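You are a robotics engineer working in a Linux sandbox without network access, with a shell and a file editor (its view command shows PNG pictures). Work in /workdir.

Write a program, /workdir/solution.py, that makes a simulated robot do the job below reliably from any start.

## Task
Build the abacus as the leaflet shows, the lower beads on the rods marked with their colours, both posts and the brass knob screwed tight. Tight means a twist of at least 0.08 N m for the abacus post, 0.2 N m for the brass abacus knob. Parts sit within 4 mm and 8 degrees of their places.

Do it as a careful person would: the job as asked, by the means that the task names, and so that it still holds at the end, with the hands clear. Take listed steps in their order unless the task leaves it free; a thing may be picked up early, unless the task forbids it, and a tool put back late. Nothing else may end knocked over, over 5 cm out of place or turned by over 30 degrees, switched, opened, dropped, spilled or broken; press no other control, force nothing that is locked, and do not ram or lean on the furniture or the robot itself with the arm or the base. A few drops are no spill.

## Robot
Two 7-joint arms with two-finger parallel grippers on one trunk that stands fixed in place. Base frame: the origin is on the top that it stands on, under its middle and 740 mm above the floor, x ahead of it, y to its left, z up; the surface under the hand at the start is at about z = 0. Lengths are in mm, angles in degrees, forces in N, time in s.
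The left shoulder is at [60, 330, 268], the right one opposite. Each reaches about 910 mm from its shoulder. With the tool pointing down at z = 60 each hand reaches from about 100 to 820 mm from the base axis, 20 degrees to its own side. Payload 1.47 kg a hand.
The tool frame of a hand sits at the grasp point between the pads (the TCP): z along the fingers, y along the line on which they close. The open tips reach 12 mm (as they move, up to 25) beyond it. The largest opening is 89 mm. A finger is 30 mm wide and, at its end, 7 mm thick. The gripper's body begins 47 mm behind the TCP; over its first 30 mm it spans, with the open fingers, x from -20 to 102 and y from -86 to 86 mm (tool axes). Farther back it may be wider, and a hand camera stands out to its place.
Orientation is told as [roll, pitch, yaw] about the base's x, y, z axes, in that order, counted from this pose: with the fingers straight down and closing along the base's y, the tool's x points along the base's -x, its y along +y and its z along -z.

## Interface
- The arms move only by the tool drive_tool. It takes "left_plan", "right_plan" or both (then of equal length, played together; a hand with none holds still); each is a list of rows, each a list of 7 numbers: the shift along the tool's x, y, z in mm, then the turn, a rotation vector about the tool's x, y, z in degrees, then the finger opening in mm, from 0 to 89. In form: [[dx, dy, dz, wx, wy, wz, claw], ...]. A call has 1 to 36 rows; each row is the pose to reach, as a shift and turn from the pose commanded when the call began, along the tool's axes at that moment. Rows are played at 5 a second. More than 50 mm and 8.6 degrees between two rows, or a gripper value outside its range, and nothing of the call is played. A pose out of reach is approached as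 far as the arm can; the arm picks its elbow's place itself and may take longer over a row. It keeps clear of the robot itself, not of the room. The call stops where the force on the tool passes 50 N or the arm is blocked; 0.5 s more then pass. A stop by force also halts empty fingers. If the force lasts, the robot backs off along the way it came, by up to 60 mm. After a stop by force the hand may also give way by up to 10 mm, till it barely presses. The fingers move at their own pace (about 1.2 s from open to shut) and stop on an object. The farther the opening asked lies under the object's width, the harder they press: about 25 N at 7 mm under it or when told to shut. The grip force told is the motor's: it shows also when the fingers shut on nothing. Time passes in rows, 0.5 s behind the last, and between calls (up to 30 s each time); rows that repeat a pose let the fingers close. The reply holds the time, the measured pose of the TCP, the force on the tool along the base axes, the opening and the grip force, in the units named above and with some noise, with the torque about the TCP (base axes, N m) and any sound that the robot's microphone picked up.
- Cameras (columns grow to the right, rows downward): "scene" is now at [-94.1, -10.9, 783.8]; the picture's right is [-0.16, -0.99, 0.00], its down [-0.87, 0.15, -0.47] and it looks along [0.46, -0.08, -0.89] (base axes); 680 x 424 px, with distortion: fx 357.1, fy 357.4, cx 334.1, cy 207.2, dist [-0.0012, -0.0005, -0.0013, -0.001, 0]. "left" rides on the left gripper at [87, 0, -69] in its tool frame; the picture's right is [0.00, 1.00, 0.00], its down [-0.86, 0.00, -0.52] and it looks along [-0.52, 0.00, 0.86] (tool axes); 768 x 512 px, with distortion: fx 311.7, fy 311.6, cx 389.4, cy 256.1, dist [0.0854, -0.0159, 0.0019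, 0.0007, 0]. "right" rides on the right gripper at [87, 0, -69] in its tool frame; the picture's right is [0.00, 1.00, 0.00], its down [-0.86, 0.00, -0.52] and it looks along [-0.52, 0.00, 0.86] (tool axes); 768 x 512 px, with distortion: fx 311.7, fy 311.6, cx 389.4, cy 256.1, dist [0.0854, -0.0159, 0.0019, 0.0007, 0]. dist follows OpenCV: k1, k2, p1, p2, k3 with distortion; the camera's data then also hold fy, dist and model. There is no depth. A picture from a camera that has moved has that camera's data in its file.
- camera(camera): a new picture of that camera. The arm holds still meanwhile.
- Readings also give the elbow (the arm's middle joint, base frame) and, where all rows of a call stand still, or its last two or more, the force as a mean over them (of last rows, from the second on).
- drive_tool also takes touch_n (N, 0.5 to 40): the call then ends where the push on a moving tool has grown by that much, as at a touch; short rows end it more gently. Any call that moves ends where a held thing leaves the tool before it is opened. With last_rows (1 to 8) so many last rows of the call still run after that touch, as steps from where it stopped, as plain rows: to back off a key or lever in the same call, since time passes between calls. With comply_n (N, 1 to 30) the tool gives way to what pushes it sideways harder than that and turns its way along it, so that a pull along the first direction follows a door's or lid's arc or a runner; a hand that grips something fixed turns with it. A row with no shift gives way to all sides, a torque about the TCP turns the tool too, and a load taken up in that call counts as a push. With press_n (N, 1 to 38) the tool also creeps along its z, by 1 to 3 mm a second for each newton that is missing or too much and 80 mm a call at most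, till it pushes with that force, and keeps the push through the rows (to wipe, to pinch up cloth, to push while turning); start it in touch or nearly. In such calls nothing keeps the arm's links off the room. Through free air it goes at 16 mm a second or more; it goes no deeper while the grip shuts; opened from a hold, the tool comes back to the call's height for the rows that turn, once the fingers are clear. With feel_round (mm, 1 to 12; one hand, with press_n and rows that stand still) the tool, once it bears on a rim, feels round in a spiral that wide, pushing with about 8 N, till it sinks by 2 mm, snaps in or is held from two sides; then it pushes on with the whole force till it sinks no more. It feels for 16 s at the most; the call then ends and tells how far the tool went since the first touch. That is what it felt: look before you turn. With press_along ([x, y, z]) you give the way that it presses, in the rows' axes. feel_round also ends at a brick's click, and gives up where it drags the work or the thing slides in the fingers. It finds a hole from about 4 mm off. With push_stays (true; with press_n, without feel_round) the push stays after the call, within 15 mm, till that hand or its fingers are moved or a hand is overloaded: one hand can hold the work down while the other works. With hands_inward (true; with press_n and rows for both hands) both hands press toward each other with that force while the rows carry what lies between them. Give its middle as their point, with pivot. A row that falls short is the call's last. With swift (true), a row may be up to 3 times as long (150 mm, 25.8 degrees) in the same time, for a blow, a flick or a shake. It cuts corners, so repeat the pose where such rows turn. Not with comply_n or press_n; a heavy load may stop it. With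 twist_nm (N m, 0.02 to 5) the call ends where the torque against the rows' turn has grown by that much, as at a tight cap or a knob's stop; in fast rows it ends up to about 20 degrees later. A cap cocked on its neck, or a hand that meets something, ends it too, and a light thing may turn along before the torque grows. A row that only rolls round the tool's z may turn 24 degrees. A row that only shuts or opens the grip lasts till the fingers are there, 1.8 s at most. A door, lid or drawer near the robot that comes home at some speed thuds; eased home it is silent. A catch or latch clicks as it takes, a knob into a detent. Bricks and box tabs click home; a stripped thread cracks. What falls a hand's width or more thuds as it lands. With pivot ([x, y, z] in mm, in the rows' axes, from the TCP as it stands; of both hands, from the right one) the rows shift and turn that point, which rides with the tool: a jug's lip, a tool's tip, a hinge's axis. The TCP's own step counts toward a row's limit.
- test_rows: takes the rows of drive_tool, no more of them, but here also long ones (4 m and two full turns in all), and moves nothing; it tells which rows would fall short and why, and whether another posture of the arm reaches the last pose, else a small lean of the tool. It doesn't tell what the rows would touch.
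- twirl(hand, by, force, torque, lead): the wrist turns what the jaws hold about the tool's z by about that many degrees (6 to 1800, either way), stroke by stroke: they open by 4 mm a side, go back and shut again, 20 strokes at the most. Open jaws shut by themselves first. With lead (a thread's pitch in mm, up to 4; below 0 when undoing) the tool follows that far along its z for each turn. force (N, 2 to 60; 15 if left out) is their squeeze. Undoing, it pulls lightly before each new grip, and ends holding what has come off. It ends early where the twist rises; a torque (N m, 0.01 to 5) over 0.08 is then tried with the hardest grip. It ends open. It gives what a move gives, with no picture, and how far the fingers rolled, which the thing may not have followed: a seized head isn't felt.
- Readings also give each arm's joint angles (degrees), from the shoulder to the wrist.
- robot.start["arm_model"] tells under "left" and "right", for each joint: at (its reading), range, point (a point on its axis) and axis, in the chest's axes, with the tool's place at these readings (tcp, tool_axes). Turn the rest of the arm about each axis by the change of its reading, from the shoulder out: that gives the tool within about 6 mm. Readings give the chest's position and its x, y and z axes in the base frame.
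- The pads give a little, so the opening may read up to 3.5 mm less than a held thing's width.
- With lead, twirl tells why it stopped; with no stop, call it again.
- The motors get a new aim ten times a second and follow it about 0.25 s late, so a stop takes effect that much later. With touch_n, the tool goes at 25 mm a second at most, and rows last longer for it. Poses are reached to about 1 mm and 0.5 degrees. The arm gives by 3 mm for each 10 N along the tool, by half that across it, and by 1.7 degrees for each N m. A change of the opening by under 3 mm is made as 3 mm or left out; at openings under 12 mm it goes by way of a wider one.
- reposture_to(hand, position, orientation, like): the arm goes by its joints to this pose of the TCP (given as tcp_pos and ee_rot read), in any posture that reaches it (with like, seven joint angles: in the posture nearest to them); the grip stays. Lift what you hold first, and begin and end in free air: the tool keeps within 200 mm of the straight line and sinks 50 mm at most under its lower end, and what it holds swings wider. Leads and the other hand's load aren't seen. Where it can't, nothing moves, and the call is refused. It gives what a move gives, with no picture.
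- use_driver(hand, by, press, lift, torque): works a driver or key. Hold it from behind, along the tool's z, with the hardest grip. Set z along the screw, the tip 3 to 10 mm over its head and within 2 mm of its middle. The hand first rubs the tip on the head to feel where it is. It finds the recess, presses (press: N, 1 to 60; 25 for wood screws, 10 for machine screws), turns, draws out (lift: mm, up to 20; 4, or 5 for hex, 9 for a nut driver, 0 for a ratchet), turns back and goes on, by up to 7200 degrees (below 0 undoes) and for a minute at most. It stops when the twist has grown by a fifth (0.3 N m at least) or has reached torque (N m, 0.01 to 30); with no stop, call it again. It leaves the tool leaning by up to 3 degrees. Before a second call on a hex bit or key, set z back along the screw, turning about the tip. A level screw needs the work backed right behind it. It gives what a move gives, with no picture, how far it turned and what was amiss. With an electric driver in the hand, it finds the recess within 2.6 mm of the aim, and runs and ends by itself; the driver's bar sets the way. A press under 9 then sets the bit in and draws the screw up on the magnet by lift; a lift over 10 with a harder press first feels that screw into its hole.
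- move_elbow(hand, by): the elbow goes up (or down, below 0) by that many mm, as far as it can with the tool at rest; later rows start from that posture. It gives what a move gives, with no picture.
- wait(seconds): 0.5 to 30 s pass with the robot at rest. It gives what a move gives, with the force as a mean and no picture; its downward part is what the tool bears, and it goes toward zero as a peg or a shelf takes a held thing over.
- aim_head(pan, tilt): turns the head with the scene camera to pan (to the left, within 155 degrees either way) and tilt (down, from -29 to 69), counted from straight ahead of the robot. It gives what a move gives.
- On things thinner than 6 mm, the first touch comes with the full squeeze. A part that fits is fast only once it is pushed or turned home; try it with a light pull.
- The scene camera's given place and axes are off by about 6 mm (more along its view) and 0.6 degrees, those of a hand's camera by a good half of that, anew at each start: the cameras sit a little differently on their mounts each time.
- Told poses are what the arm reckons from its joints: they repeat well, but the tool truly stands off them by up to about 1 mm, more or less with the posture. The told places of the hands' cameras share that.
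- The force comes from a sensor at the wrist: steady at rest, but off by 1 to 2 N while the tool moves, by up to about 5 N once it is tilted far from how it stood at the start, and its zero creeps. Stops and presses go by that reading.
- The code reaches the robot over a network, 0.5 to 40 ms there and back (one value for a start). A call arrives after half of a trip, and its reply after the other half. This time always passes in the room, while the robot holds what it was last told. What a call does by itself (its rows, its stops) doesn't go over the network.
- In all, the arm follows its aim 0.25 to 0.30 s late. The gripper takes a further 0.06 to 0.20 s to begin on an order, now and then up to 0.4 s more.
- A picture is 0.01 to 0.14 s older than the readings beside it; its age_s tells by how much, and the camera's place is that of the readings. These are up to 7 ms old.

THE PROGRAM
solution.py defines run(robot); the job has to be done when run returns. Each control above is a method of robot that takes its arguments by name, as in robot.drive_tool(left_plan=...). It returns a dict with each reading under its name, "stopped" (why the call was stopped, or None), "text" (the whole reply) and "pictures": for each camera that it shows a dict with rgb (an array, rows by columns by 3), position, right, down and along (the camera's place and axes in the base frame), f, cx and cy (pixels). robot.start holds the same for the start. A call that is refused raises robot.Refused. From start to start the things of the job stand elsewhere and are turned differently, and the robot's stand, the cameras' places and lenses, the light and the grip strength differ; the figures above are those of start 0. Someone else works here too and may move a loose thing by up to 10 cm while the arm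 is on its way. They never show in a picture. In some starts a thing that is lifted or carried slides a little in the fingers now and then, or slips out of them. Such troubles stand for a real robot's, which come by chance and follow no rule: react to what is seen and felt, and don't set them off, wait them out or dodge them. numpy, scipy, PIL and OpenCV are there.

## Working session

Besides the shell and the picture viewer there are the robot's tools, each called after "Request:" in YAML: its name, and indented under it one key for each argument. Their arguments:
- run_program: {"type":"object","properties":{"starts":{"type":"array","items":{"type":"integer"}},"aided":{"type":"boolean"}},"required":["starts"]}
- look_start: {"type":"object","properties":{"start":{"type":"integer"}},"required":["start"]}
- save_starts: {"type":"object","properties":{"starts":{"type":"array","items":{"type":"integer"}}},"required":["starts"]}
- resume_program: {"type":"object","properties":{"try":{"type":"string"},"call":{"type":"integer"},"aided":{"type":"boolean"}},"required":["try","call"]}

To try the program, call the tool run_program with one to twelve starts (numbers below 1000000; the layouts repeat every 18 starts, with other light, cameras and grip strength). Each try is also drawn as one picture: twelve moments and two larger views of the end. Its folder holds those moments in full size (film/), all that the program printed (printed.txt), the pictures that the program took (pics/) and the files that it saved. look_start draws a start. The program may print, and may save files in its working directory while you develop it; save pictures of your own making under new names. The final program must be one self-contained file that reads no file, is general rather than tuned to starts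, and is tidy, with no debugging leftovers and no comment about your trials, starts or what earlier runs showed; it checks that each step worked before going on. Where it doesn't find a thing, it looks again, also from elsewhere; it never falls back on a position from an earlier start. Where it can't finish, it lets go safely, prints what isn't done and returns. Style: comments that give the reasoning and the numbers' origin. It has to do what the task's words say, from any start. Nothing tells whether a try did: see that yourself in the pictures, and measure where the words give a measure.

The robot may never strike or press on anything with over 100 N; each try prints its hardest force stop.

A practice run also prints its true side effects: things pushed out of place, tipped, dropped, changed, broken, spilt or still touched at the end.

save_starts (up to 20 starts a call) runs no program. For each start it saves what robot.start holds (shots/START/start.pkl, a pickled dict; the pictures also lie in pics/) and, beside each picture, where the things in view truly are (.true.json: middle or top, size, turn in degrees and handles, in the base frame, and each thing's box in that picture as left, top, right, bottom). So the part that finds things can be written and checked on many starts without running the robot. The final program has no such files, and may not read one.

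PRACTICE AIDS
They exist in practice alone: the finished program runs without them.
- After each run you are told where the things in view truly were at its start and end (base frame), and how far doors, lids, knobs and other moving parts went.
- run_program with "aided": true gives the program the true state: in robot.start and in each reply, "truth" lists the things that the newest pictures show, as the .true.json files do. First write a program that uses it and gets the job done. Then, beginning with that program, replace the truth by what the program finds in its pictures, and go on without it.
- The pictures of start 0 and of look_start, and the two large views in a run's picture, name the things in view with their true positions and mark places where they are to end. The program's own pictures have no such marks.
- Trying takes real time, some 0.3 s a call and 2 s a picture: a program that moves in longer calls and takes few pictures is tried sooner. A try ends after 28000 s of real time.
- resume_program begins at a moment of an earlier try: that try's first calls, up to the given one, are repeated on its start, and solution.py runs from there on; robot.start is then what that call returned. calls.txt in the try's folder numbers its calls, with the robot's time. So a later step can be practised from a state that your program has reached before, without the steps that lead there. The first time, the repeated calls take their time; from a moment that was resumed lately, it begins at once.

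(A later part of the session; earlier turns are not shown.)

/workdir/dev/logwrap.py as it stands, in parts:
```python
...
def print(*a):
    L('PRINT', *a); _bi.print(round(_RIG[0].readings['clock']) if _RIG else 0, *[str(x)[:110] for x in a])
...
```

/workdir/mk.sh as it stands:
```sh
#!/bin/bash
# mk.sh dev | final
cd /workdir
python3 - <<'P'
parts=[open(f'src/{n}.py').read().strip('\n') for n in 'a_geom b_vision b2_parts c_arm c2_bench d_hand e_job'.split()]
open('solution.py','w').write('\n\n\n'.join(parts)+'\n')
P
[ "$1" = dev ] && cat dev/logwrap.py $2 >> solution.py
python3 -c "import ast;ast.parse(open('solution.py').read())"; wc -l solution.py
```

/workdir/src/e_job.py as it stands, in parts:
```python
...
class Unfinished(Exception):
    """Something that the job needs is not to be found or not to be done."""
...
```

Request:
run_program:
  starts: [58,59,61,62,63,64,1008,1009,1010,1011,1021,1025]
  aided: false

```text
start 58: the program ran to its end; ended at 1240 s after 728 calls; force stops 0; side effects: none; picture: runs/027_start58/film.png
truly, at the start (base frame, mm): toy abacus base middle [328.0, -121.0, 103.0], turned -164.0 degrees; green abacus bead middle [353.0, 81.0, 10.0], turned -5.0 degrees; green abacus bead middle [436.0, 63.0, 10.0], turned -40.0 degrees; green abacus bead middle [155.0, -323.0, 10.0], turned 129.0 degrees; green abacus bead middle [56.0, 78.0, 10.0], turned 5.0 degrees; yellow abacus bead middle [157.0, -218.0, 10.0], turned 73.0 degrees; yellow abacus bead middle [507.0, -160.0, 10.0], turned 86.0 degrees; yellow abacus bead middle [628.0, -344.0, 10.0], turned -18.0 degrees; yellow abacus bead middle [191.0, 191.0, 10.0], turned -169.0 degrees; blue abacus bead middle [409.0, -4.0, 10.0], turned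 -2.0 degrees; blue abacus bead middle [185.0, 50.0, 10.0], turned 28.0 degrees; blue abacus bead middle [495.0, -53.0, 10.0], turned -36.0 degrees; red abacus bead middle [242.0, -249.0, 10.0], turned 4.0 degrees; red abacus bead middle [526.0, 33.0, 10.0], turned 78.0 degrees; red abacus bead middle [373.0, 326.0, 10.0], turned 68.0 degrees; white abacus beam middle [473.0, 208.0, 6.0], turned 16.0 degrees
truly, at the end (base frame, mm): toy abacus base middle [328.0, -122.0, 103.0], turned -164.0 degrees; green abacus bead middle [370.0, -109.0, 62.0], turned -2.0 degrees; green abacus bead middle [370.0, -109.0, 42.0], turned -31.0 degrees; green abacus bead middle [371.0, -109.0, 102.0], turned 101.0 degrees; green abacus bead middle [370.0, -109.0, 82.0], turned 3.0 degrees; yellow abacus bead middle [328.0, -122.0, 102.0], turned 82.0 degrees; yellow abacus bead middle [328.0, -121.0, 42.0], turned 50.0 degrees; yellow abacus bead middle [328.0, -121.0, 82.0], turned 54.0 degrees; yellow abacus bead middle [328.0, -122.0, 62.0], turned -50.0 degrees; blue abacus bead middle [286.0, -134.0, 82.0], turned 52.0 degrees; blue abacus bead middle [286.0, -133.0, 102.0], turned 114.0 degrees; blue abacus bead middle [286.0, -134.0, 62.0], turned -20.0 degrees; blue abacus bead middle [286.0, -133.0, 42.0], turned 1.0 degrees; red abacus bead middle [370.0, -110.0, 152.0], turned 89.0 degrees; red abacus bead middle [286.0, -134.0, 152.0], turned 110.0 degrees; red abacus bead middle [328.0, -122.0, 152.0], turned -64.0 degrees
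Trying again: the fingers missed the yellow part
The abacus is built.

start 59: the program ran to its end; ended at 1240 s after 728 calls; force stops 0; side effects: none; picture: runs/027_start59/film.png
truly, at the start (base frame, mm): toy abacus base middle [297.0, -86.0, 103.0], turned -91.0 degrees; green abacus bead middle [180.0, -2.0, 10.0], turned 47.0 degrees; green abacus bead middle [118.0, -121.0, 10.0], turned 133.0 degrees; green abacus bead middle [203.0, -337.0, 10.0], turned -102.0 degrees; green abacus bead middle [435.0, -13.0, 10.0], turned 56.0 degrees; yellow abacus bead middle [163.0, -200.0, 10.0], turned 12.0 degrees; yellow abacus bead middle [386.0, -418.0, 10.0], turned 78.0 degrees; yellow abacus bead middle [347.0, 140.0, 10.0], turned -41.0 degrees; blue abacus bead middle [357.0, 78.0, 10.0], turned -78.0 degrees; blue abacus bead middle [135.0, -267.0, 10.0], turned 145.0 degrees; blue abacus bead middle [156.0, 195.0, 10.0], turned 118.0 degrees; blue abacus bead middle [87.0, 45.0, 10.0], turned -179.0 degrees; red abacus bead middle [477.0, -383.0, 10.0], turned 89.0 degrees; red abacus bead middle [257.0, 102.0, 10.0], turned 85.0 degrees; red abacus bead middle [251.0, 157.0, 10.0], turned -10.0 degrees; white abacus beam middle [426.0, -182.0, 6.0], turned 86.0 degrees
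truly, at the end (base frame, mm): toy abacus base middle [296.0, -86.0, 103.0], turned -91.0 degrees; green abacus bead middle [298.0, -42.0, 62.0], turned 24.0 degrees; green abacus bead middle [298.0, -43.0, 82.0], turned 77.0 degrees; green abacus bead middle [297.0, -42.0, 102.0], turned 148.0 degrees; green abacus bead middle [298.0, -42.0, 42.0], turned 68.0 degrees; yellow abacus bead middle [296.0, -86.0, 82.0], turned 50.0 degrees; yellow abacus bead middle [297.0, -86.0, 102.0], turned 157.0 degrees; yellow abacus bead middle [296.0, -87.0, 62.0], turned 147.0 degrees; yellow abacus bead middle [296.0, -86.0, 42.0], turned -128.0 degrees; blue abacus bead middle [296.0, -130.0, 42.0], turned -110.0 degrees; blue abacus bead middle [296.0, -130.0, 102.0], turned -59.0 degrees; blue abacus bead middle [296.0, -130.0, 62.0], turned 148.0 degrees; blue abacus bead middle [296.0, -131.0, 82.0], turned 143.0 degrees; red abacus bead middle [296.0, -131.0, 152.0], turned 178.0 degrees; red abacus bead middle [297.0, -86.0, 152.0], turned -7.0 degrees; red abacus bead middle [297.0, -42.0, 152.0], turned -18.0 degrees
The abacus is built.

start 61: the program ran to its end; ended at 1128 s after 664 calls; force stops 0; side effects: none; picture: runs/027_start61/film.png
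truly, at the start (base frame, mm): toy abacus base middle [407.0, -99.0, 103.0], turned -89.0 degrees; green abacus bead middle [231.0, 121.0, 10.0], turned -27.0 degrees; green abacus bead middle [550.0, 220.0, 10.0], turned 109.0 degrees; green abacus bead middle [78.0, -142.0, 10.0], turned -130.0 degrees; green abacus bead middle [75.0, 118.0, 10.0], turned 19.0 degrees; yellow abacus bead middle [312.0, -267.0, 10.0], turned 87.0 degrees; yellow abacus bead middle [387.0, 71.0, 10.0], turned -24.0 degrees; yellow abacus bead middle [227.0, -9.0, 10.0], turned 100.0 degrees; yellow abacus bead middle [367.0, 160.0, 10.0], turned 45.0 degrees; blue abacus bead middle [555.0, 18.0, 10.0], turned -76.0 degrees; blue abacus bead middle [638.0, -309.0, 10.0], turned 47.0 degrees; blue abacus bead middle [224.0, 336.0, 10.0], turned -107.0 degrees; blue abacus bead middle [286.0, -140.0, 10.0], turned -162.0 degrees; red abacus bead middle [543.0, -100.0, 10.0], turned 66.0 degrees; red abacus bead middle [166.0, 213.0, 10.0], turned -161.0 degrees; red abacus bead middle [250.0, 195.0, 10.0], turned 118.0 degrees
truly, at the end (base frame, mm): toy abacus base middle [407.0, -99.0, 103.0], turned -89.0 degrees; green abacus bead middle [405.0, -55.0, 42.0], turned -87.0 degrees; green abacus bead middle [405.0, -56.0, 82.0], turned 89.0 degrees; green abacus bead middle [406.0, -56.0, 102.0], turned 29.0 degrees; green abacus bead middle [405.0, -55.0, 62.0], turned -29.0 degrees; yellow abacus bead middle [406.0, -100.0, 82.0], turned 81.0 degrees; yellow abacus bead middle [406.0, -99.0, 102.0], turned -122.0 degrees; yellow abacus bead middle [406.0, -100.0, 42.0], turned -11.0 degrees; yellow abacus bead middle [407.0, -99.0, 62.0], turned -11.0 degrees; blue abacus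 bead middle [408.0, -144.0, 82.0], turned 4.0 degrees; blue abacus bead middle [408.0, -143.0, 62.0], turned 17.0 degrees; blue abacus bead middle [408.0, -143.0, 102.0], turned 103.0 degrees; blue abacus bead middle [408.0, -144.0, 42.0], turned 157.0 degrees; red abacus bead middle [407.0, -99.0, 152.0], turned 169.0 degrees; red abacus bead middle [408.0, -143.0, 152.0], turned 92.0 degrees; red abacus bead middle [406.0, -55.0, 152.0], turned 103.0 degrees
The abacus is built.

start 62: the program ran to its end; ended at 1226 s after 722 calls; force stops 0; side effects: none; picture: runs/027_start62/film.png
truly, at the start (base frame, mm): toy abacus base middle [436.0, -206.0, 103.0], turned -94.0 degrees; green abacus bead middle [547.0, -232.0, 10.0], turned 116.0 degrees; green abacus bead middle [296.0, -306.0, 10.0], turned 138.0 degrees; green abacus bead middle [205.0, -461.0, 10.0], turned 103.0 degrees; green abacus bead middle [357.0, -53.0, 10.0], turned 96.0 degrees; yellow abacus bead middle [523.0, -585.0, 10.0], turned -21.0 degrees; yellow abacus bead middle [254.0, -374.0, 10.0], turned 34.0 degrees; yellow abacus bead middle [178.0, -392.0, 10.0], turned 135.0 degrees; yellow abacus bead middle [118.0, 58.0, 10.0], turned -67.0 degrees; blue abacus bead middle [273.0, -50.0, 10.0], turned -98.0 degrees; blue abacus bead middle [234.0, -255.0, 10.0], turned 175.0 degrees; blue abacus bead middle [319.0, 16.0, 10.0], turned 171.0 degrees; blue abacus bead middle [246.0, -110.0, 10.0], turned -6.0 degrees; red abacus bead middle [338.0, -175.0, 10.0], turned 30.0 degrees; red abacus bead middle [528.0, -47.0, 10.0], turned -5.0 degrees; red abacus bead middle [537.0, -157.0, 10.0], turned 153.0 degrees
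truly, at the end (base frame, mm): toy abacus base middle [436.0, -205.0, 103.0], turned -93.0 degrees; green abacus bead middle [439.0, -161.0, 62.0], turned 154.0 degrees; green abacus bead middle [439.0, -161.0, 42.0], turned 65.0 degrees; green abacus bead middle [439.0, -161.0, 102.0], turned 154.0 degrees; green abacus bead middle [439.0, -161.0, 82.0], turned 70.0 degrees; yellow abacus bead middle [437.0, -206.0, 42.0], turned -54.0 degrees; yellow abacus bead middle [436.0, -205.0, 82.0], turned 23.0 degrees; yellow abacus bead middle [436.0, -205.0, 102.0], turned -11.0 degrees; yellow abacus bead middle [436.0, -205.0, 62.0], turned -34.0 degrees; blue abacus bead middle [434.0, -249.0, 62.0], turned -139.0 degrees; blue abacus bead middle [434.0, -249.0, 102.0], turned 103.0 degrees; blue abacus bead middle [434.0, -249.0, 42.0], turned 114.0 degrees; blue abacus bead middle [434.0, -249.0, 82.0], turned -57.0 degrees; red abacus bead middle [434.0, -249.0, 152.0], turned 53.0 degrees; red abacus bead middle [439.0, -161.0, 152.0], turned -9.0 degrees; red abacus bead middle [437.0, -205.0, 152.0], turned 105.0 degrees
Trying again: the fingers missed the green part
The abacus is built.

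start 63: the program ran to its end; ended at 255 s after 175 calls; force stops 0; side effects: none; picture: runs/027_start63/film.png
truly, at the start (base frame, mm): toy abacus base middle [457.0, 389.0, 103.0], turned 180.0 degrees; green abacus bead middle [544.0, 211.0, 10.0], turned -62.0 degrees; green abacus bead middle [230.0, 217.0, 10.0], turned -163.0 degrees; green abacus bead middle [327.0, 174.0, 10.0], turned 90.0 degrees; green abacus bead middle [308.0, 512.0, 10.0], turned 116.0 degrees; yellow abacus bead middle [393.0, -232.0, 10.0], turned 169.0 degrees; yellow abacus bead middle [96.0, -57.0, 10.0], turned 31.0 degrees; yellow abacus bead middle [289.0, 70.0, 10.0], turned -68.0 degrees; yellow abacus bead middle [215.0, 294.0, 10.0], turned -127.0 degrees; blue abacus bead middle [525.0, 53.0, 10.0], turned -1.0 degrees; blue abacus bead middle [474.0, 248.0, 10.0], turned 86.0 degrees; blue abacus bead middle [396.0, 201.0, 10.0], turned -9.0 degrees; red abacus bead middle [148.0, 48.0, 10.0], turned -23.0 degrees; red abacus bead middle [418.0, 588.0, 10.0], turned 157.0 degrees; white abacus beam middle [522.0, 613.0, 6.0], turned 115.0 degrees; black abacus rail middle [341.0, -103.0, 7.0], turned -14.0 degrees
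truly, at the end (base frame, mm): toy abacus base middle [457.0, 389.0, 103.0], turned 180.0 degrees; green abacus bead middle [542.0, 210.0, 10.0], turned -65.0 degrees; green abacus bead middle [230.0, 217.0, 10.0], turned -163.0 degrees; green abacus bead middle [327.0, 174.0, 10.0], turned 90.0 degrees; green abacus bead middle [308.0, 512.0, 10.0], turned 116.0 degrees; yellow abacus bead middle [393.0, -232.0, 10.0], turned 169.0 degrees; yellow abacus bead middle [96.0, -57.0, 10.0], turned 31.0 degrees; yellow abacus bead middle [289.0, 70.0, 10.0], turned -68.0 degrees; yellow abacus bead middle [215.0, 294.0, 10.0], turned -127.0 degrees; blue abacus bead middle [133.0, 412.0, 10.0], turned 97.0 degrees; blue abacus bead middle [525.0, 53.0, 10.0], turned -1.0 degrees; blue abacus bead middle [474.0, 248.0, 10.0], turned 86.0 degrees; blue abacus bead middle [396.0, 201.0, 10.0], turned -9.0 degrees; red abacus bead middle [148.0, 48.0, 10.0], turned -23.0 degrees; red abacus bead middle [418.0, 588.0, 10.0], turned 157.0 degrees; red abacus bead middle [225.0, 557.0, 10.0], turned 144.0 degrees
Stopped: the post neither gets tight nor comes off. Not mounted: post, post, green, green, green, green, yellow, yellow, yellow, yellow, blue, blue, blue, blue, beam, red, red, red, rail, knob.

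start 64: the program ran to its end; ended at 1621 s after 1269 calls; force stops 0; side effects: none; picture: runs/027_start64/film.png
truly, at the start (base frame, mm): toy abacus base middle [417.0, 26.0, 103.0], turned -85.0 degrees; green abacus bead middle [232.0, 293.0, 10.0], turned -24.0 degrees; green abacus bead middle [122.0, 125.0, 10.0], turned 169.0 degrees; green abacus bead middle [305.0, -366.0, 10.0], turned -146.0 degrees; green abacus bead middle [304.0, 252.0, 10.0], turned -34.0 degrees; yellow abacus bead middle [520.0, -91.0, 10.0], turned 60.0 degrees; yellow abacus bead middle [186.0, 141.0, 10.0], turned -23.0 degrees; yellow abacus bead middle [62.0, -207.0, 10.0], turned -19.0 degrees; yellow abacus bead middle [257.0, 411.0, 10.0], turned -60.0 degrees; blue abacus bead middle [420.0, 296.0, 10.0], turned -160.0 degrees; blue abacus bead middle [300.0, -288.0, 10.0], turned -156.0 degrees; blue abacus bead middle [443.0, 406.0, 10.0], turned 97.0 degrees; blue abacus bead middle [142.0, 228.0, 10.0], turned 179.0 degrees; red abacus bead middle [210.0, -83.0, 10.0], turned 105.0 degrees; red abacus bead middle [311.0, 1.0, 10.0], turned 8.0 degrees; red abacus bead middle [516.0, 138.0, 10.0], turned -129.0 degrees
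truly, at the end (base frame, mm): toy abacus base middle [417.0, 26.0, 103.0], turned -85.0 degrees; green abacus bead middle [413.0, 70.0, 102.0], turned -104.0 degrees; green abacus bead middle [414.0, 70.0, 62.0], turned 130.0 degrees; green abacus bead middle [414.0, 70.0, 82.0], turned -109.0 degrees; green abacus bead middle [414.0, 70.0, 42.0], turned -50.0 degrees; yellow abacus bead middle [417.0, 27.0, 42.0], turned 19.0 degrees; yellow abacus bead middle [417.0, 27.0, 62.0], turned -84.0 degrees; yellow abacus bead middle [417.0, 27.0, 102.0], turned 160.0 degrees; yellow abacus bead middle [417.0, 26.0, 82.0], turned -117.0 degrees; blue abacus bead middle [421.0, -18.0, 62.0], turned -158.0 degrees; blue abacus bead middle [421.0, -18.0, 42.0], turned -149.0 degrees; blue abacus bead middle [421.0, -18.0, 82.0], turned 129.0 degrees; blue abacus bead middle [421.0, -18.0, 102.0], turned 82.0 degrees; red abacus bead middle [421.0, -18.0, 152.0], turned 128.0 degrees; red abacus bead middle [418.0, 26.0, 152.0], turned 14.0 degrees; red abacus bead middle [413.0, 70.0, 152.0], turned -157.0 degrees
Trying again: stopped in row 7 (right hand): the held thing left the tool; the commanded pose is now the measured one
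Trying again: the knob part does not go on
Trying again: the knob part does not go on
Trying again: the knob part does not go on
Trying again: the knob part does not go on
Trying again: stopped in row 6 (left hand): the held thing left the tool; the commanded pose is now the measured one
Trying again: the knob part does not go on
Trying again: the knob part does not go on
Trying again: the knob part does not go on
Stopped: the knob part defies every attempt. Not mounted: knob.

start 1008: the program ran to its end; ended at 1167 s after 687 calls; force stops 0; side effects: none; picture: runs/027_start1008/film.png
truly, at the start (base frame, mm): toy abacus base middle [380.0, -98.0, 103.0], turned -90.0 degrees; green abacus bead middle [197.0, -161.0, 10.0], turned -179.0 degrees; green abacus bead middle [356.0, 79.0, 10.0], turned -21.0 degrees; green abacus bead middle [239.0, -105.0, 10.0], turned -108.0 degrees; green abacus bead middle [295.0, 263.0, 10.0], turned 117.0 degrees; yellow abacus bead middle [76.0, -198.0, 10.0], turned -72.0 degrees; yellow abacus bead middle [294.0, -21.0, 10.0], turned 100.0 degrees; yellow abacus bead middle [524.0, -153.0, 10.0], turned -136.0 degrees; yellow abacus bead middle [76.0, 222.0, 10.0], turned 172.0 degrees; blue abacus bead middle [104.0, 84.0, 10.0], turned -24.0 degrees; blue abacus bead middle [448.0, -451.0, 10.0], turned 137.0 degrees; blue abacus bead middle [213.0, 18.0, 10.0], turned -172.0 degrees; blue abacus bead middle [379.0, 256.0, 10.0], turned -140.0 degrees; red abacus bead middle [142.0, 184.0, 10.0], turned -100.0 degrees; red abacus bead middle [501.0, 28.0, 10.0], turned 97.0 degrees; white abacus beam middle [496.0, 160.0, 6.0], turned -109.0 degrees
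truly, at the end (base frame, mm): toy abacus base middle [381.0, -98.0, 103.0], turned -90.0 degrees; green abacus bead middle [381.0, -54.0, 102.0], turned 180.0 degrees; green abacus bead middle [380.0, -54.0, 42.0], turned -80.0 degrees; green abacus bead middle [380.0, -53.0, 62.0], turned 143.0 degrees; green abacus bead middle [381.0, -53.0, 82.0], turned 52.0 degrees; yellow abacus bead middle [381.0, -98.0, 102.0], turned -11.0 degrees; yellow abacus bead middle [381.0, -98.0, 42.0], turned 137.0 degrees; yellow abacus bead middle [380.0, -98.0, 62.0], turned -104.0 degrees; yellow abacus bead middle [381.0, -97.0, 82.0], turned -178.0 degrees; blue abacus bead middle [381.0, -142.0, 102.0], turned -86.0 degrees; blue abacus bead middle [381.0, -142.0, 62.0], turned -79.0 degrees; blue abacus bead middle [381.0, -142.0, 42.0], turned -141.0 degrees; blue abacus bead middle [380.0, -142.0, 82.0], turned 180.0 degrees; red abacus bead middle [381.0, -142.0, 152.0], turned 108.0 degrees; red abacus bead middle [381.0, -97.0, 152.0], turned -114.0 degrees; red abacus bead middle [381.0, -53.0, 152.0], turned 66.0 degrees
The abacus is built.

start 1009: the program ran to its end; ended at 1113 s after 636 calls; force stops 0; side effects: none; picture: runs/027_start1009/film.png
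truly, at the start (base frame, mm): toy abacus base middle [470.0, -23.0, 103.0], turned -126.0 degrees; green abacus bead middle [414.0, 376.0, 10.0], turned 80.0 degrees; green abacus bead middle [197.0, 304.0, 10.0], turned -71.0 degrees; green abacus bead middle [506.0, -197.0, 10.0], turned 125.0 degrees; green abacus bead middle [299.0, -19.0, 10.0], turned -76.0 degrees; yellow abacus bead middle [264.0, -252.0, 10.0], turned 58.0 degrees; yellow abacus bead middle [189.0, -321.0, 10.0], turned -83.0 degrees; yellow abacus bead middle [170.0, 0.0, 10.0], turned -175.0 degrees; yellow abacus bead middle [273.0, 375.0, 10.0], turned 38.0 degrees; blue abacus bead middle [206.0, 142.0, 10.0], turned -86.0 degrees; blue abacus bead middle [412.0, -226.0, 10.0], turned 98.0 degrees; blue abacus bead middle [480.0, 184.0, 10.0], turned -131.0 degrees; blue abacus bead middle [326.0, 154.0, 10.0], turned -69.0 degrees; red abacus bead middle [287.0, -369.0, 10.0], turned 18.0 degrees; red abacus bead middle [389.0, 314.0, 10.0], turned 79.0 degrees; red abacus bead middle [240.0, 241.0, 10.0], turned 63.0 degrees
truly, at the end (base frame, mm): toy abacus base middle [470.0, -23.0, 103.0], turned -126.0 degrees; green abacus bead middle [496.0, 12.0, 82.0], turned 39.0 degrees; green abacus bead middle [496.0, 12.0, 102.0], turned -90.0 degrees; green abacus bead middle [496.0, 13.0, 42.0], turned 93.0 degrees; green abacus bead middle [496.0, 12.0, 62.0], turned -150.0 degrees; yellow abacus bead middle [470.0, -23.0, 62.0], turned 2.0 degrees; yellow abacus bead middle [470.0, -23.0, 102.0], turned -37.0 degrees; yellow abacus bead middle [470.0, -24.0, 42.0], turned 95.0 degrees; yellow abacus bead middle [470.0, -23.0, 82.0], turned 46.0 degrees; blue abacus bead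 middle [444.0, -58.0, 102.0], turned -67.0 degrees; blue abacus bead middle [443.0, -59.0, 42.0], turned 144.0 degrees; blue abacus bead middle [443.0, -58.0, 62.0], turned -99.0 degrees; blue abacus bead middle [444.0, -59.0, 82.0], turned -53.0 degrees; red abacus bead middle [444.0, -59.0, 152.0], turned 90.0 degrees; red abacus bead middle [496.0, 13.0, 152.0], turned 25.0 degrees; red abacus bead middle [470.0, -23.0, 152.0], turned 128.0 degrees
The abacus is built.

start 1010: the program ran to its end; ended at 1244 s after 730 calls; force stops 0; side effects: none; picture: runs/027_start1010/film.png
truly, at the start (base frame, mm): toy abacus base middle [413.0, -141.0, 103.0], turned 97.0 degrees; green abacus bead middle [-32.0, 118.0, 10.0], turned 83.0 degrees; green abacus bead middle [178.0, 119.0, 10.0], turned -96.0 degrees; green abacus bead middle [302.0, -429.0, 10.0], turned 109.0 degrees; green abacus bead middle [291.0, 65.0, 10.0], turned -143.0 degrees; yellow abacus bead middle [260.0, -172.0, 10.0], turned -118.0 degrees; yellow abacus bead middle [296.0, -53.0, 10.0], turned -43.0 degrees; yellow abacus bead middle [173.0, -17.0, 10.0], turned -44.0 degrees; blue abacus bead middle [331.0, 133.0, 10.0], turned 73.0 degrees; blue abacus bead middle [281.0, -266.0, 10.0], turned -9.0 degrees; blue abacus bead middle [104.0, 230.0, 10.0], turned 96.0 degrees; blue abacus bead middle [278.0, 314.0, 10.0], turned 70.0 degrees; red abacus bead middle [220.0, -439.0, 10.0], turned -114.0 degrees; red abacus bead middle [62.0, -64.0, 10.0], turned 170.0 degrees; red abacus bead middle [402.0, 98.0, 10.0], turned -93.0 degrees; white abacus beam middle [483.0, 197.0, 6.0], turned -167.0 degrees
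truly, at the end (base frame, mm): toy abacus base middle [413.0, -141.0, 103.0], turned 97.0 degrees; green abacus bead middle [418.0, -185.0, 102.0], turned -140.0 degrees; green abacus bead middle [418.0, -185.0, 82.0], turned -95.0 degrees; green abacus bead middle [417.0, -184.0, 62.0], turned 109.0 degrees; green abacus bead middle [417.0, -185.0, 42.0], turned 123.0 degrees; yellow abacus bead middle [412.0, -141.0, 102.0], turned -146.0 degrees; yellow abacus bead middle [413.0, -141.0, 42.0], turned -3.0 degrees; yellow abacus bead middle [412.0, -140.0, 62.0], turned 44.0 degrees; yellow abacus bead middle [413.0, -140.0, 82.0], turned 73.0 degrees; blue abacus bead middle [407.0, -97.0, 42.0], turned 97.0 degrees; blue abacus bead middle [407.0, -96.0, 62.0], turned 79.0 degrees; blue abacus bead middle [408.0, -97.0, 102.0], turned -167.0 degrees; blue abacus bead middle [407.0, -97.0, 82.0], turned 59.0 degrees; red abacus bead middle [413.0, -141.0, 152.0], turned -89.0 degrees; red abacus bead middle [408.0, -97.0, 152.0], turned 61.0 degrees; red abacus bead middle [417.0, -184.0, 152.0], turned -55.0 degrees
The abacus is built.

start 1011: the program ran to its end; ended at 1118 s after 672 calls; force stops 0; side effects: none; picture: runs/027_start1011/film.png
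truly, at the start (base frame, mm): toy abacus base middle [398.0, -176.0, 103.0], turned 6.0 degrees; green abacus bead middle [396.0, 116.0, 10.0], turned -138.0 degrees; green abacus bead middle [159.0, -151.0, 10.0], turned 68.0 degrees; green abacus bead middle [346.0, -42.0, 10.0], turned -144.0 degrees; yellow abacus bead middle [371.0, -323.0, 10.0], turned -36.0 degrees; yellow abacus bead middle [292.0, -304.0, 10.0], turned 25.0 degrees; yellow abacus bead middle [234.0, -240.0, 10.0], turned 155.0 degrees; yellow abacus bead middle [194.0, -5.0, 10.0], turned 64.0 degrees; blue abacus bead middle [484.0, -23.0, 10.0], turned 124.0 degrees; blue abacus bead middle [223.0, -319.0, 10.0], turned 127.0 degrees; blue abacus bead middle [232.0, -169.0, 10.0], turned 60.0 degrees; blue abacus bead middle [353.0, 17.0, 10.0], turned 175.0 degrees; red abacus bead middle [334.0, -423.0, 10.0], turned -160.0 degrees; red abacus bead middle [121.0, 44.0, 10.0], turned -162.0 degrees; red abacus bead middle [320.0, 220.0, 10.0], turned -168.0 degrees; white abacus beam middle [493.0, 142.0, 6.0], turned 83.0 degrees
truly, at the end (base frame, mm): toy abacus base middle [398.0, -176.0, 103.0], turned 6.0 degrees; green abacus bead middle [355.0, -181.0, 42.0], turned 175.0 degrees; green abacus bead middle [355.0, -181.0, 62.0], turned 41.0 degrees; green abacus bead middle [354.0, -181.0, 102.0], turned -147.0 degrees; green abacus bead middle [355.0, -181.0, 82.0], turned -117.0 degrees; yellow abacus bead middle [399.0, -176.0, 62.0], turned 18.0 degrees; yellow abacus bead middle [398.0, -176.0, 82.0], turned 49.0 degrees; yellow abacus bead middle [398.0, -176.0, 102.0], turned -163.0 degrees; yellow abacus bead middle [399.0, -176.0, 42.0], turned 46.0 degrees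; blue abacus bead middle [442.0, -171.0, 42.0], turned 165.0 degrees; blue abacus bead middle [441.0, -172.0, 102.0], turned 86.0 degrees; blue abacus bead middle [442.0, -172.0, 62.0], turned 119.0 degrees; blue abacus bead middle [442.0, -171.0, 82.0], turned -168.0 degrees; red abacus bead middle [354.0, -180.0, 152.0], turned -84.0 degrees; red abacus bead middle [443.0, -171.0, 152.0], turned 42.0 degrees; red abacus bead middle [398.0, -176.0, 152.0], turned -137.0 degrees
Trying again: the fingers missed the green part
The abacus is built.

start 1021: the program ran to its end; ended at 1277 s after 756 calls; force stops 0; side effects: none; picture: runs/027_start1021/film.png
truly, at the start (base frame, mm): toy abacus base middle [344.0, -90.0, 103.0], turned -80.0 degrees; green abacus bead middle [120.0, -180.0, 10.0], turned 81.0 degrees; green abacus bead middle [42.0, -125.0, 10.0], turned -60.0 degrees; green abacus bead middle [380.0, -302.0, 10.0], turned 179.0 degrees; green abacus bead middle [85.0, 30.0, 10.0], turned 123.0 degrees; yellow abacus bead middle [55.0, -247.0, 10.0], turned 58.0 degrees; yellow abacus bead middle [222.0, 187.0, 10.0], turned 13.0 degrees; blue abacus bead middle [147.0, 135.0, 10.0], turned -14.0 degrees; blue abacus bead middle [219.0, 311.0, 10.0], turned -133.0 degrees; blue abacus bead middle [242.0, -115.0, 10.0], turned -171.0 degrees; red abacus bead middle [170.0, -104.0, 10.0], turned -137.0 degrees; red abacus bead middle [38.0, 133.0, 10.0], turned 126.0 degrees; red abacus bead middle [150.0, 62.0, 10.0], turned 153.0 degrees; white abacus beam middle [369.0, 137.0, 6.0], turned 98.0 degrees; black abacus rail middle [287.0, -341.0, 7.0], turned -90.0 degrees; abacus post middle [370.0, -360.0, 94.0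], turned -90.0 degrees
truly, at the end (base frame, mm): toy abacus base middle [343.0, -90.0, 103.0], turned -79.0 degrees; green abacus bead middle [335.0, -47.0, 82.0], turned 22.0 degrees; green abacus bead middle [335.0, -47.0, 62.0], turned 69.0 degrees; green abacus bead middle [335.0, -48.0, 42.0], turned 116.0 degrees; green abacus bead middle [335.0, -48.0, 102.0], turned 84.0 degrees; yellow abacus bead middle [343.0, -91.0, 82.0], turned 148.0 degrees; yellow abacus bead middle [343.0, -91.0, 102.0], turned -13.0 degrees; yellow abacus bead middle [343.0, -91.0, 62.0], turned 168.0 degrees; yellow abacus bead middle [344.0, -90.0, 42.0], turned 42.0 degrees; blue abacus bead middle [351.0, -133.0, 62.0], turned -72.0 degrees; blue abacus bead middle [351.0, -134.0, 102.0], turned 78.0 degrees; blue abacus bead middle [351.0, -133.0, 82.0], turned 71.0 degrees; blue abacus bead middle [351.0, -133.0, 42.0], turned 107.0 degrees; red abacus bead middle [343.0, -90.0, 152.0], turned -82.0 degrees; red abacus bead middle [352.0, -134.0, 152.0], turned -2.0 degrees; red abacus bead middle [335.0, -47.0, 152.0], turned 100.0 degrees
Trying again: the fingers missed the green part
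The abacus is built.

start 1025: the program ran to its end; ended at 2985 s after 1821 calls; force stops 0; side effects: none; picture: runs/027_start1025/film.png
truly, at the start (base frame, mm): toy abacus base middle [423.0, 152.0, 103.0], turned -83.0 degrees; green abacus bead middle [265.0, 400.0, 10.0], turned 65.0 degrees; green abacus bead middle [180.0, 42.0, 10.0], turned 126.0 degrees; green abacus bead middle [537.0, -48.0, 10.0], turned -9.0 degrees; green abacus bead middle [311.0, 252.0, 10.0], turned -90.0 degrees; yellow abacus bead middle [315.0, -42.0, 10.0], turned -156.0 degrees; yellow abacus bead middle [110.0, -99.0, 10.0], turned -40.0 degrees; yellow abacus bead middle [303.0, 109.0, 10.0], turned -54.0 degrees; yellow abacus bead middle [345.0, 317.0, 10.0], turned 16.0 degrees; blue abacus bead middle [226.0, 118.0, 10.0], turned 162.0 degrees; blue abacus bead middle [543.0, 125.0, 10.0], turned 88.0 degrees; blue abacus bead middle [147.0, 238.0, 10.0], turned -112.0 degrees; red abacus bead middle [87.0, 14.0, 10.0], turned -14.0 degrees; red abacus bead middle [428.0, 573.0, 10.0], turned -157.0 degrees; white abacus beam middle [461.0, 404.0, 6.0], turned 44.0 degrees; black abacus rail middle [299.0, -306.0, 7.0], turned 38.0 degrees
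truly, at the end (base frame, mm): toy abacus base middle [423.0, 152.0, 103.0], turned -83.0 degrees; green abacus bead middle [418.0, 196.0, 82.0], turned -26.0 degrees; green abacus bead middle [148.0, 211.0, 17.0], turned -121.0 degrees; green abacus bead middle [418.0, 195.0, 62.0], turned 3.0 degrees; green abacus bead middle [418.0, 196.0, 42.0], turned -147.0 degrees; yellow abacus bead middle [315.0, -42.0, 10.0], turned -156.0 degrees; yellow abacus bead middle [110.0, -99.0, 10.0], turned -40.0 degrees; yellow abacus bead middle [303.0, 109.0, 10.0], turned -54.0 degrees; yellow abacus bead middle [345.0, 317.0, 10.0], turned 16.0 degrees; blue abacus bead middle [222.0, 141.0, 10.0], turned 131.0 degrees; blue abacus bead middle [543.0, 125.0, 10.0], turned 88.0 degrees; blue abacus bead middle [147.0, 239.0, 10.0], turned -111.0 degrees; blue abacus bead middle [165.0, 476.0, 10.0], turned 117.0 degrees; red abacus bead middle [87.0, 14.0, 10.0], turned -14.0 degrees; red abacus bead middle [428.0, 573.0, 10.0], turned -157.0 degrees; red abacus bead middle [137.0, 404.0, 10.0], turned -177.0 degrees
Trying again: stopped (right hand): the held thing left the tool; the commanded pose is now the measured one
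Trying again: no grip on a green part
Trying again: no grip on a green part
Trying again: no grip on a green part
Trying again: no grip on a green part
Trying again: no grip on a green part
Trying again: no grip on a green part
Trying again: no grip on a green part
Trying again: no grip on a green part
Trying again: no grip on a green part
Stopped: the green part defies every attempt. Not mounted: green, yellow, yellow, yellow, yellow, blue, blue, blue, blue, beam, red, red, red, rail, knob.
```

```bash
cd /workdir; cp solution.py tmp/final_027.py; ls runs/027_start63/pics | grep png | tr '\n' ' '; echo; sed -n '34,40p' runs/027_start63/calls.txt | cut -c1-330; wc -l runs/027_start63/calls.txt
```

```text
000_left.png 000_right.png 000_scene.png 006_scene.png 009_scene.png 014_left.png 017_left.png 021_left.png 024_left.png 031_right.png 034_right.png 038_right.png 041_right.png 049_left.png 054_left.png 058_left.png 061_left.png 064_left.png 074_left.png 078_left.png 
34 49.7 s wait
35 49.7 s camera
36 58.4 s reposture_to
37 60.4 s reposture_to
38 62.2 s drive_tool
39 67.8 s drive_tool
40 68.8 s wait
175 runs/027_start63/calls.txt
```

```bash
cd /workdir && awk 'NR>=74{printf "%s:%s ",$1,substr($4,1,5)}' runs/027_start63/calls.txt; echo; ls runs/027_start63/film | tr '\n' ' '; ls runs/027_start64/pics | grep png | tail -32 | tr '\n' ' '; python3 - <<'E'
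import cv2,numpy as np,glob
f=['runs/027_start63/pics/074_left.png','runs/027_start63/pics/078_left.png']+sorted(glob.glob('runs/027_start63/film/*'))[5::6]
ims=[cv2.resize(cv2.imread(x),(768,512)) for x in f]; print(f)
cv2.imwrite('tmp/o.png',np.vstack([np.hstack(ims[:2]),np.hstack(ims[2:4])]))
E
```

```text
74:drive 75:drive 76:drive 77:drive 78:drive 79:drive 80:drive 81:drive 82:drive 83:drive 84:drive 85:drive 86:drive 87:drive 88:drive 89:drive 90:drive 91:drive 92:drive 93:drive 94:drive 95:drive 96:drive 97:drive 98:drive 99:drive 100:drive 101:drive 102:drive 103:twirl 104:drive 105:drive 106:twirl 107:drive 108:drive 109:twirl 110:drive 111:drive 112:twirl 113:drive 114:drive 115:twirl 116:drive 117:drive 118:twirl 119:drive 120:drive 121:twirl 122:drive 123:drive 124:twirl 125:drive 126:drive 127:twirl 128:drive 129:drive 130:twirl 131:drive 132:drive 133:twirl 134:drive 135:drive 136:twirl 137:drive 138:drive 139:drive 140:twirl 141:drive 142:drive 143:twirl 144:drive 145:drive 146:twirl 147:drive 148:drive 149:twirl 150:drive 151:drive 152:twirl 153:drive 154:drive 155:twirl 156:drive 157:drive 158:twirl 159:drive 160:drive 161:twirl 162:drive 163:drive 164:twirl 165:drive 166:drive 167:twirl 168:drive 169:drive 170:twirl 171:drive 172:drive 173:twirl 174:drive 175:repos 
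00_0s.png 01_12s.png 02_34s.png 03_58s.png 04_79s.png 05_98s.png 06_115s.png 07_138s.png 08_162s.png 09_192s.png 10_228s.png 11_255s.png 547_left.png 555_left.png 559_left.png 563_left.png 570_left.png 577_left.png 581_left.png 585_left.png 593_left.png 600_left.png 607_right.png 611_right.png 618_right.png 627_right.png 631_right.png 635_right.png 642_right.png 647_scene.png 652_left.png 657_scene.png 662_left.png 667_scene.png 670_scene.png 675_left.png 679_left.png 686_left.png 766_left.png 775_left.png 779_left.png 786_left.png 866_left.png 946_left.png ['runs/027_start63/pics/074_left.png', 'runs/027_start63/pics/078_left.png', 'runs/027_start63/film/05_98s.png', 'runs/027_start63/film/11_255s.png']
```

View /workdir/tmp/o.png

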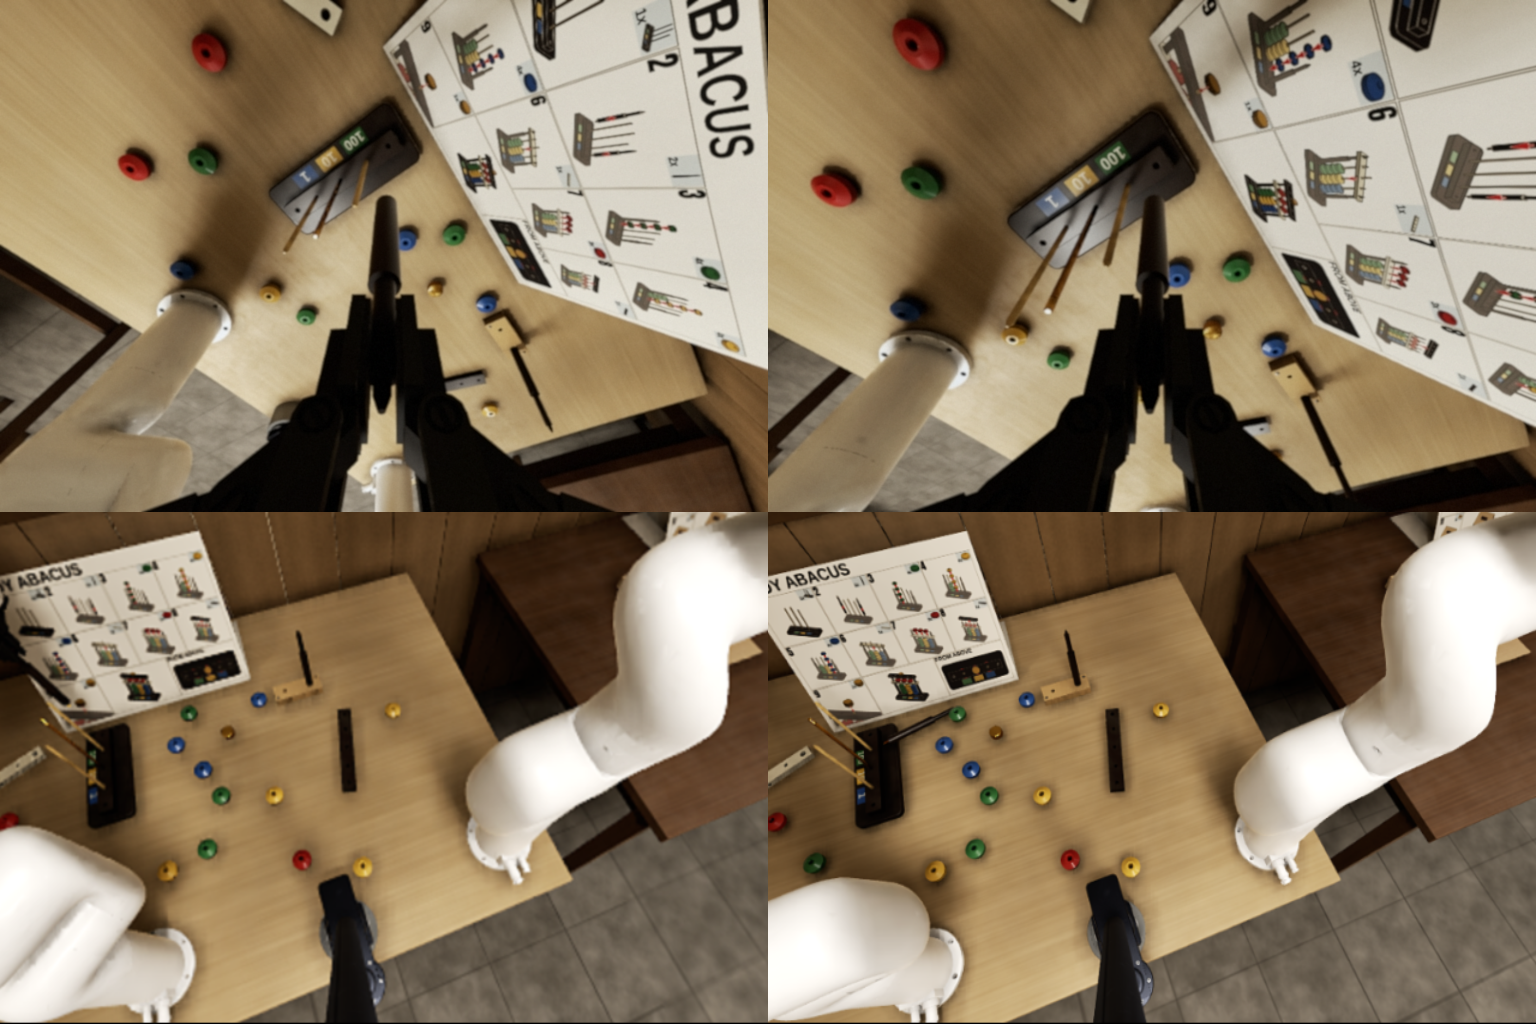

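```bash
cd /workdir && ls runs/027_start64/pics | grep png | tail -9 | tr '\n' ' '; ls runs/027_start1025/pics | grep png | sed -n '33,50p' | tr '\n' ' '; python3 - <<'E'
import cv2,numpy as np,glob
a=sorted(glob.glob('runs/027_start1025/pics/*.png'),key=lambda x:int(x.split('/')[-1].split('_')[0]))
f=['runs/027_start64/pics/686_left.png','runs/027_start64/pics/786_left.png',a[-2],a[-4]]
ims=[cv2.resize(cv2.imread(x),(768,512)) for x in f]; print(f)
cv2.imwrite('tmp/o.png',np.vstack([np.hstack(ims[:2]),np.hstack(ims[2:4])]))
E
```

```text
675_left.png 679_left.png 686_left.png 766_left.png 775_left.png 779_left.png 786_left.png 866_left.png 946_left.png 1041_right.png 1044_right.png 1047_right.png 1052_scene.png 1057_left.png 1061_left.png 1067_scene.png 1072_left.png 1079_right.png 1083_right.png 1086_right.png 1093_scene.png 1096_scene.png 1100_left.png 1103_left.png 1106_left.png 1110_right.png 1113_right.png ['runs/027_start64/pics/686_left.png', 'runs/027_start64/pics/786_left.png', 'runs/027_start1025/pics/1867_left.png', 'runs/027_start1025/pics/1855_scene.png']
```

View /workdir/tmp/o.png

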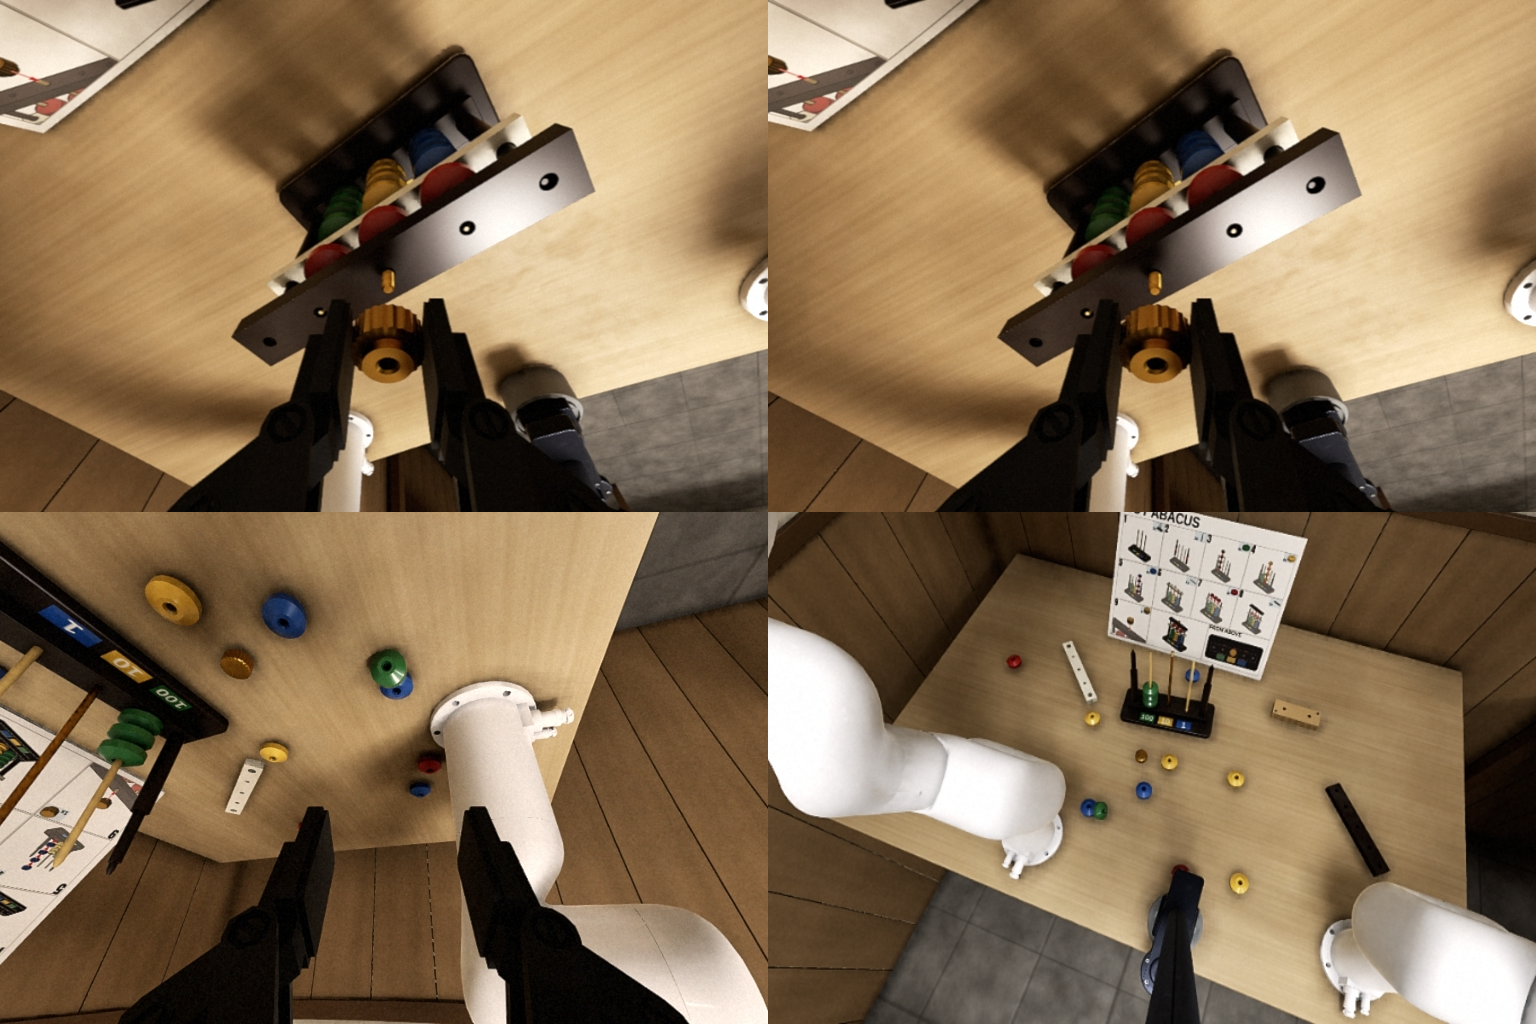

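```bash
cd /workdir && cat > tmp/x_stop.py <<'E'

# dev only: end at the first hopeless setback
_pr=print
def print(*a):
    _pr(*a)
    if any(k in str(a) for k in('no grip on','does not go on')): raise Unfinished('dev stop')
E
./mk.sh dev tmp/x_stop.py
```

```text
1762 solution.py
```

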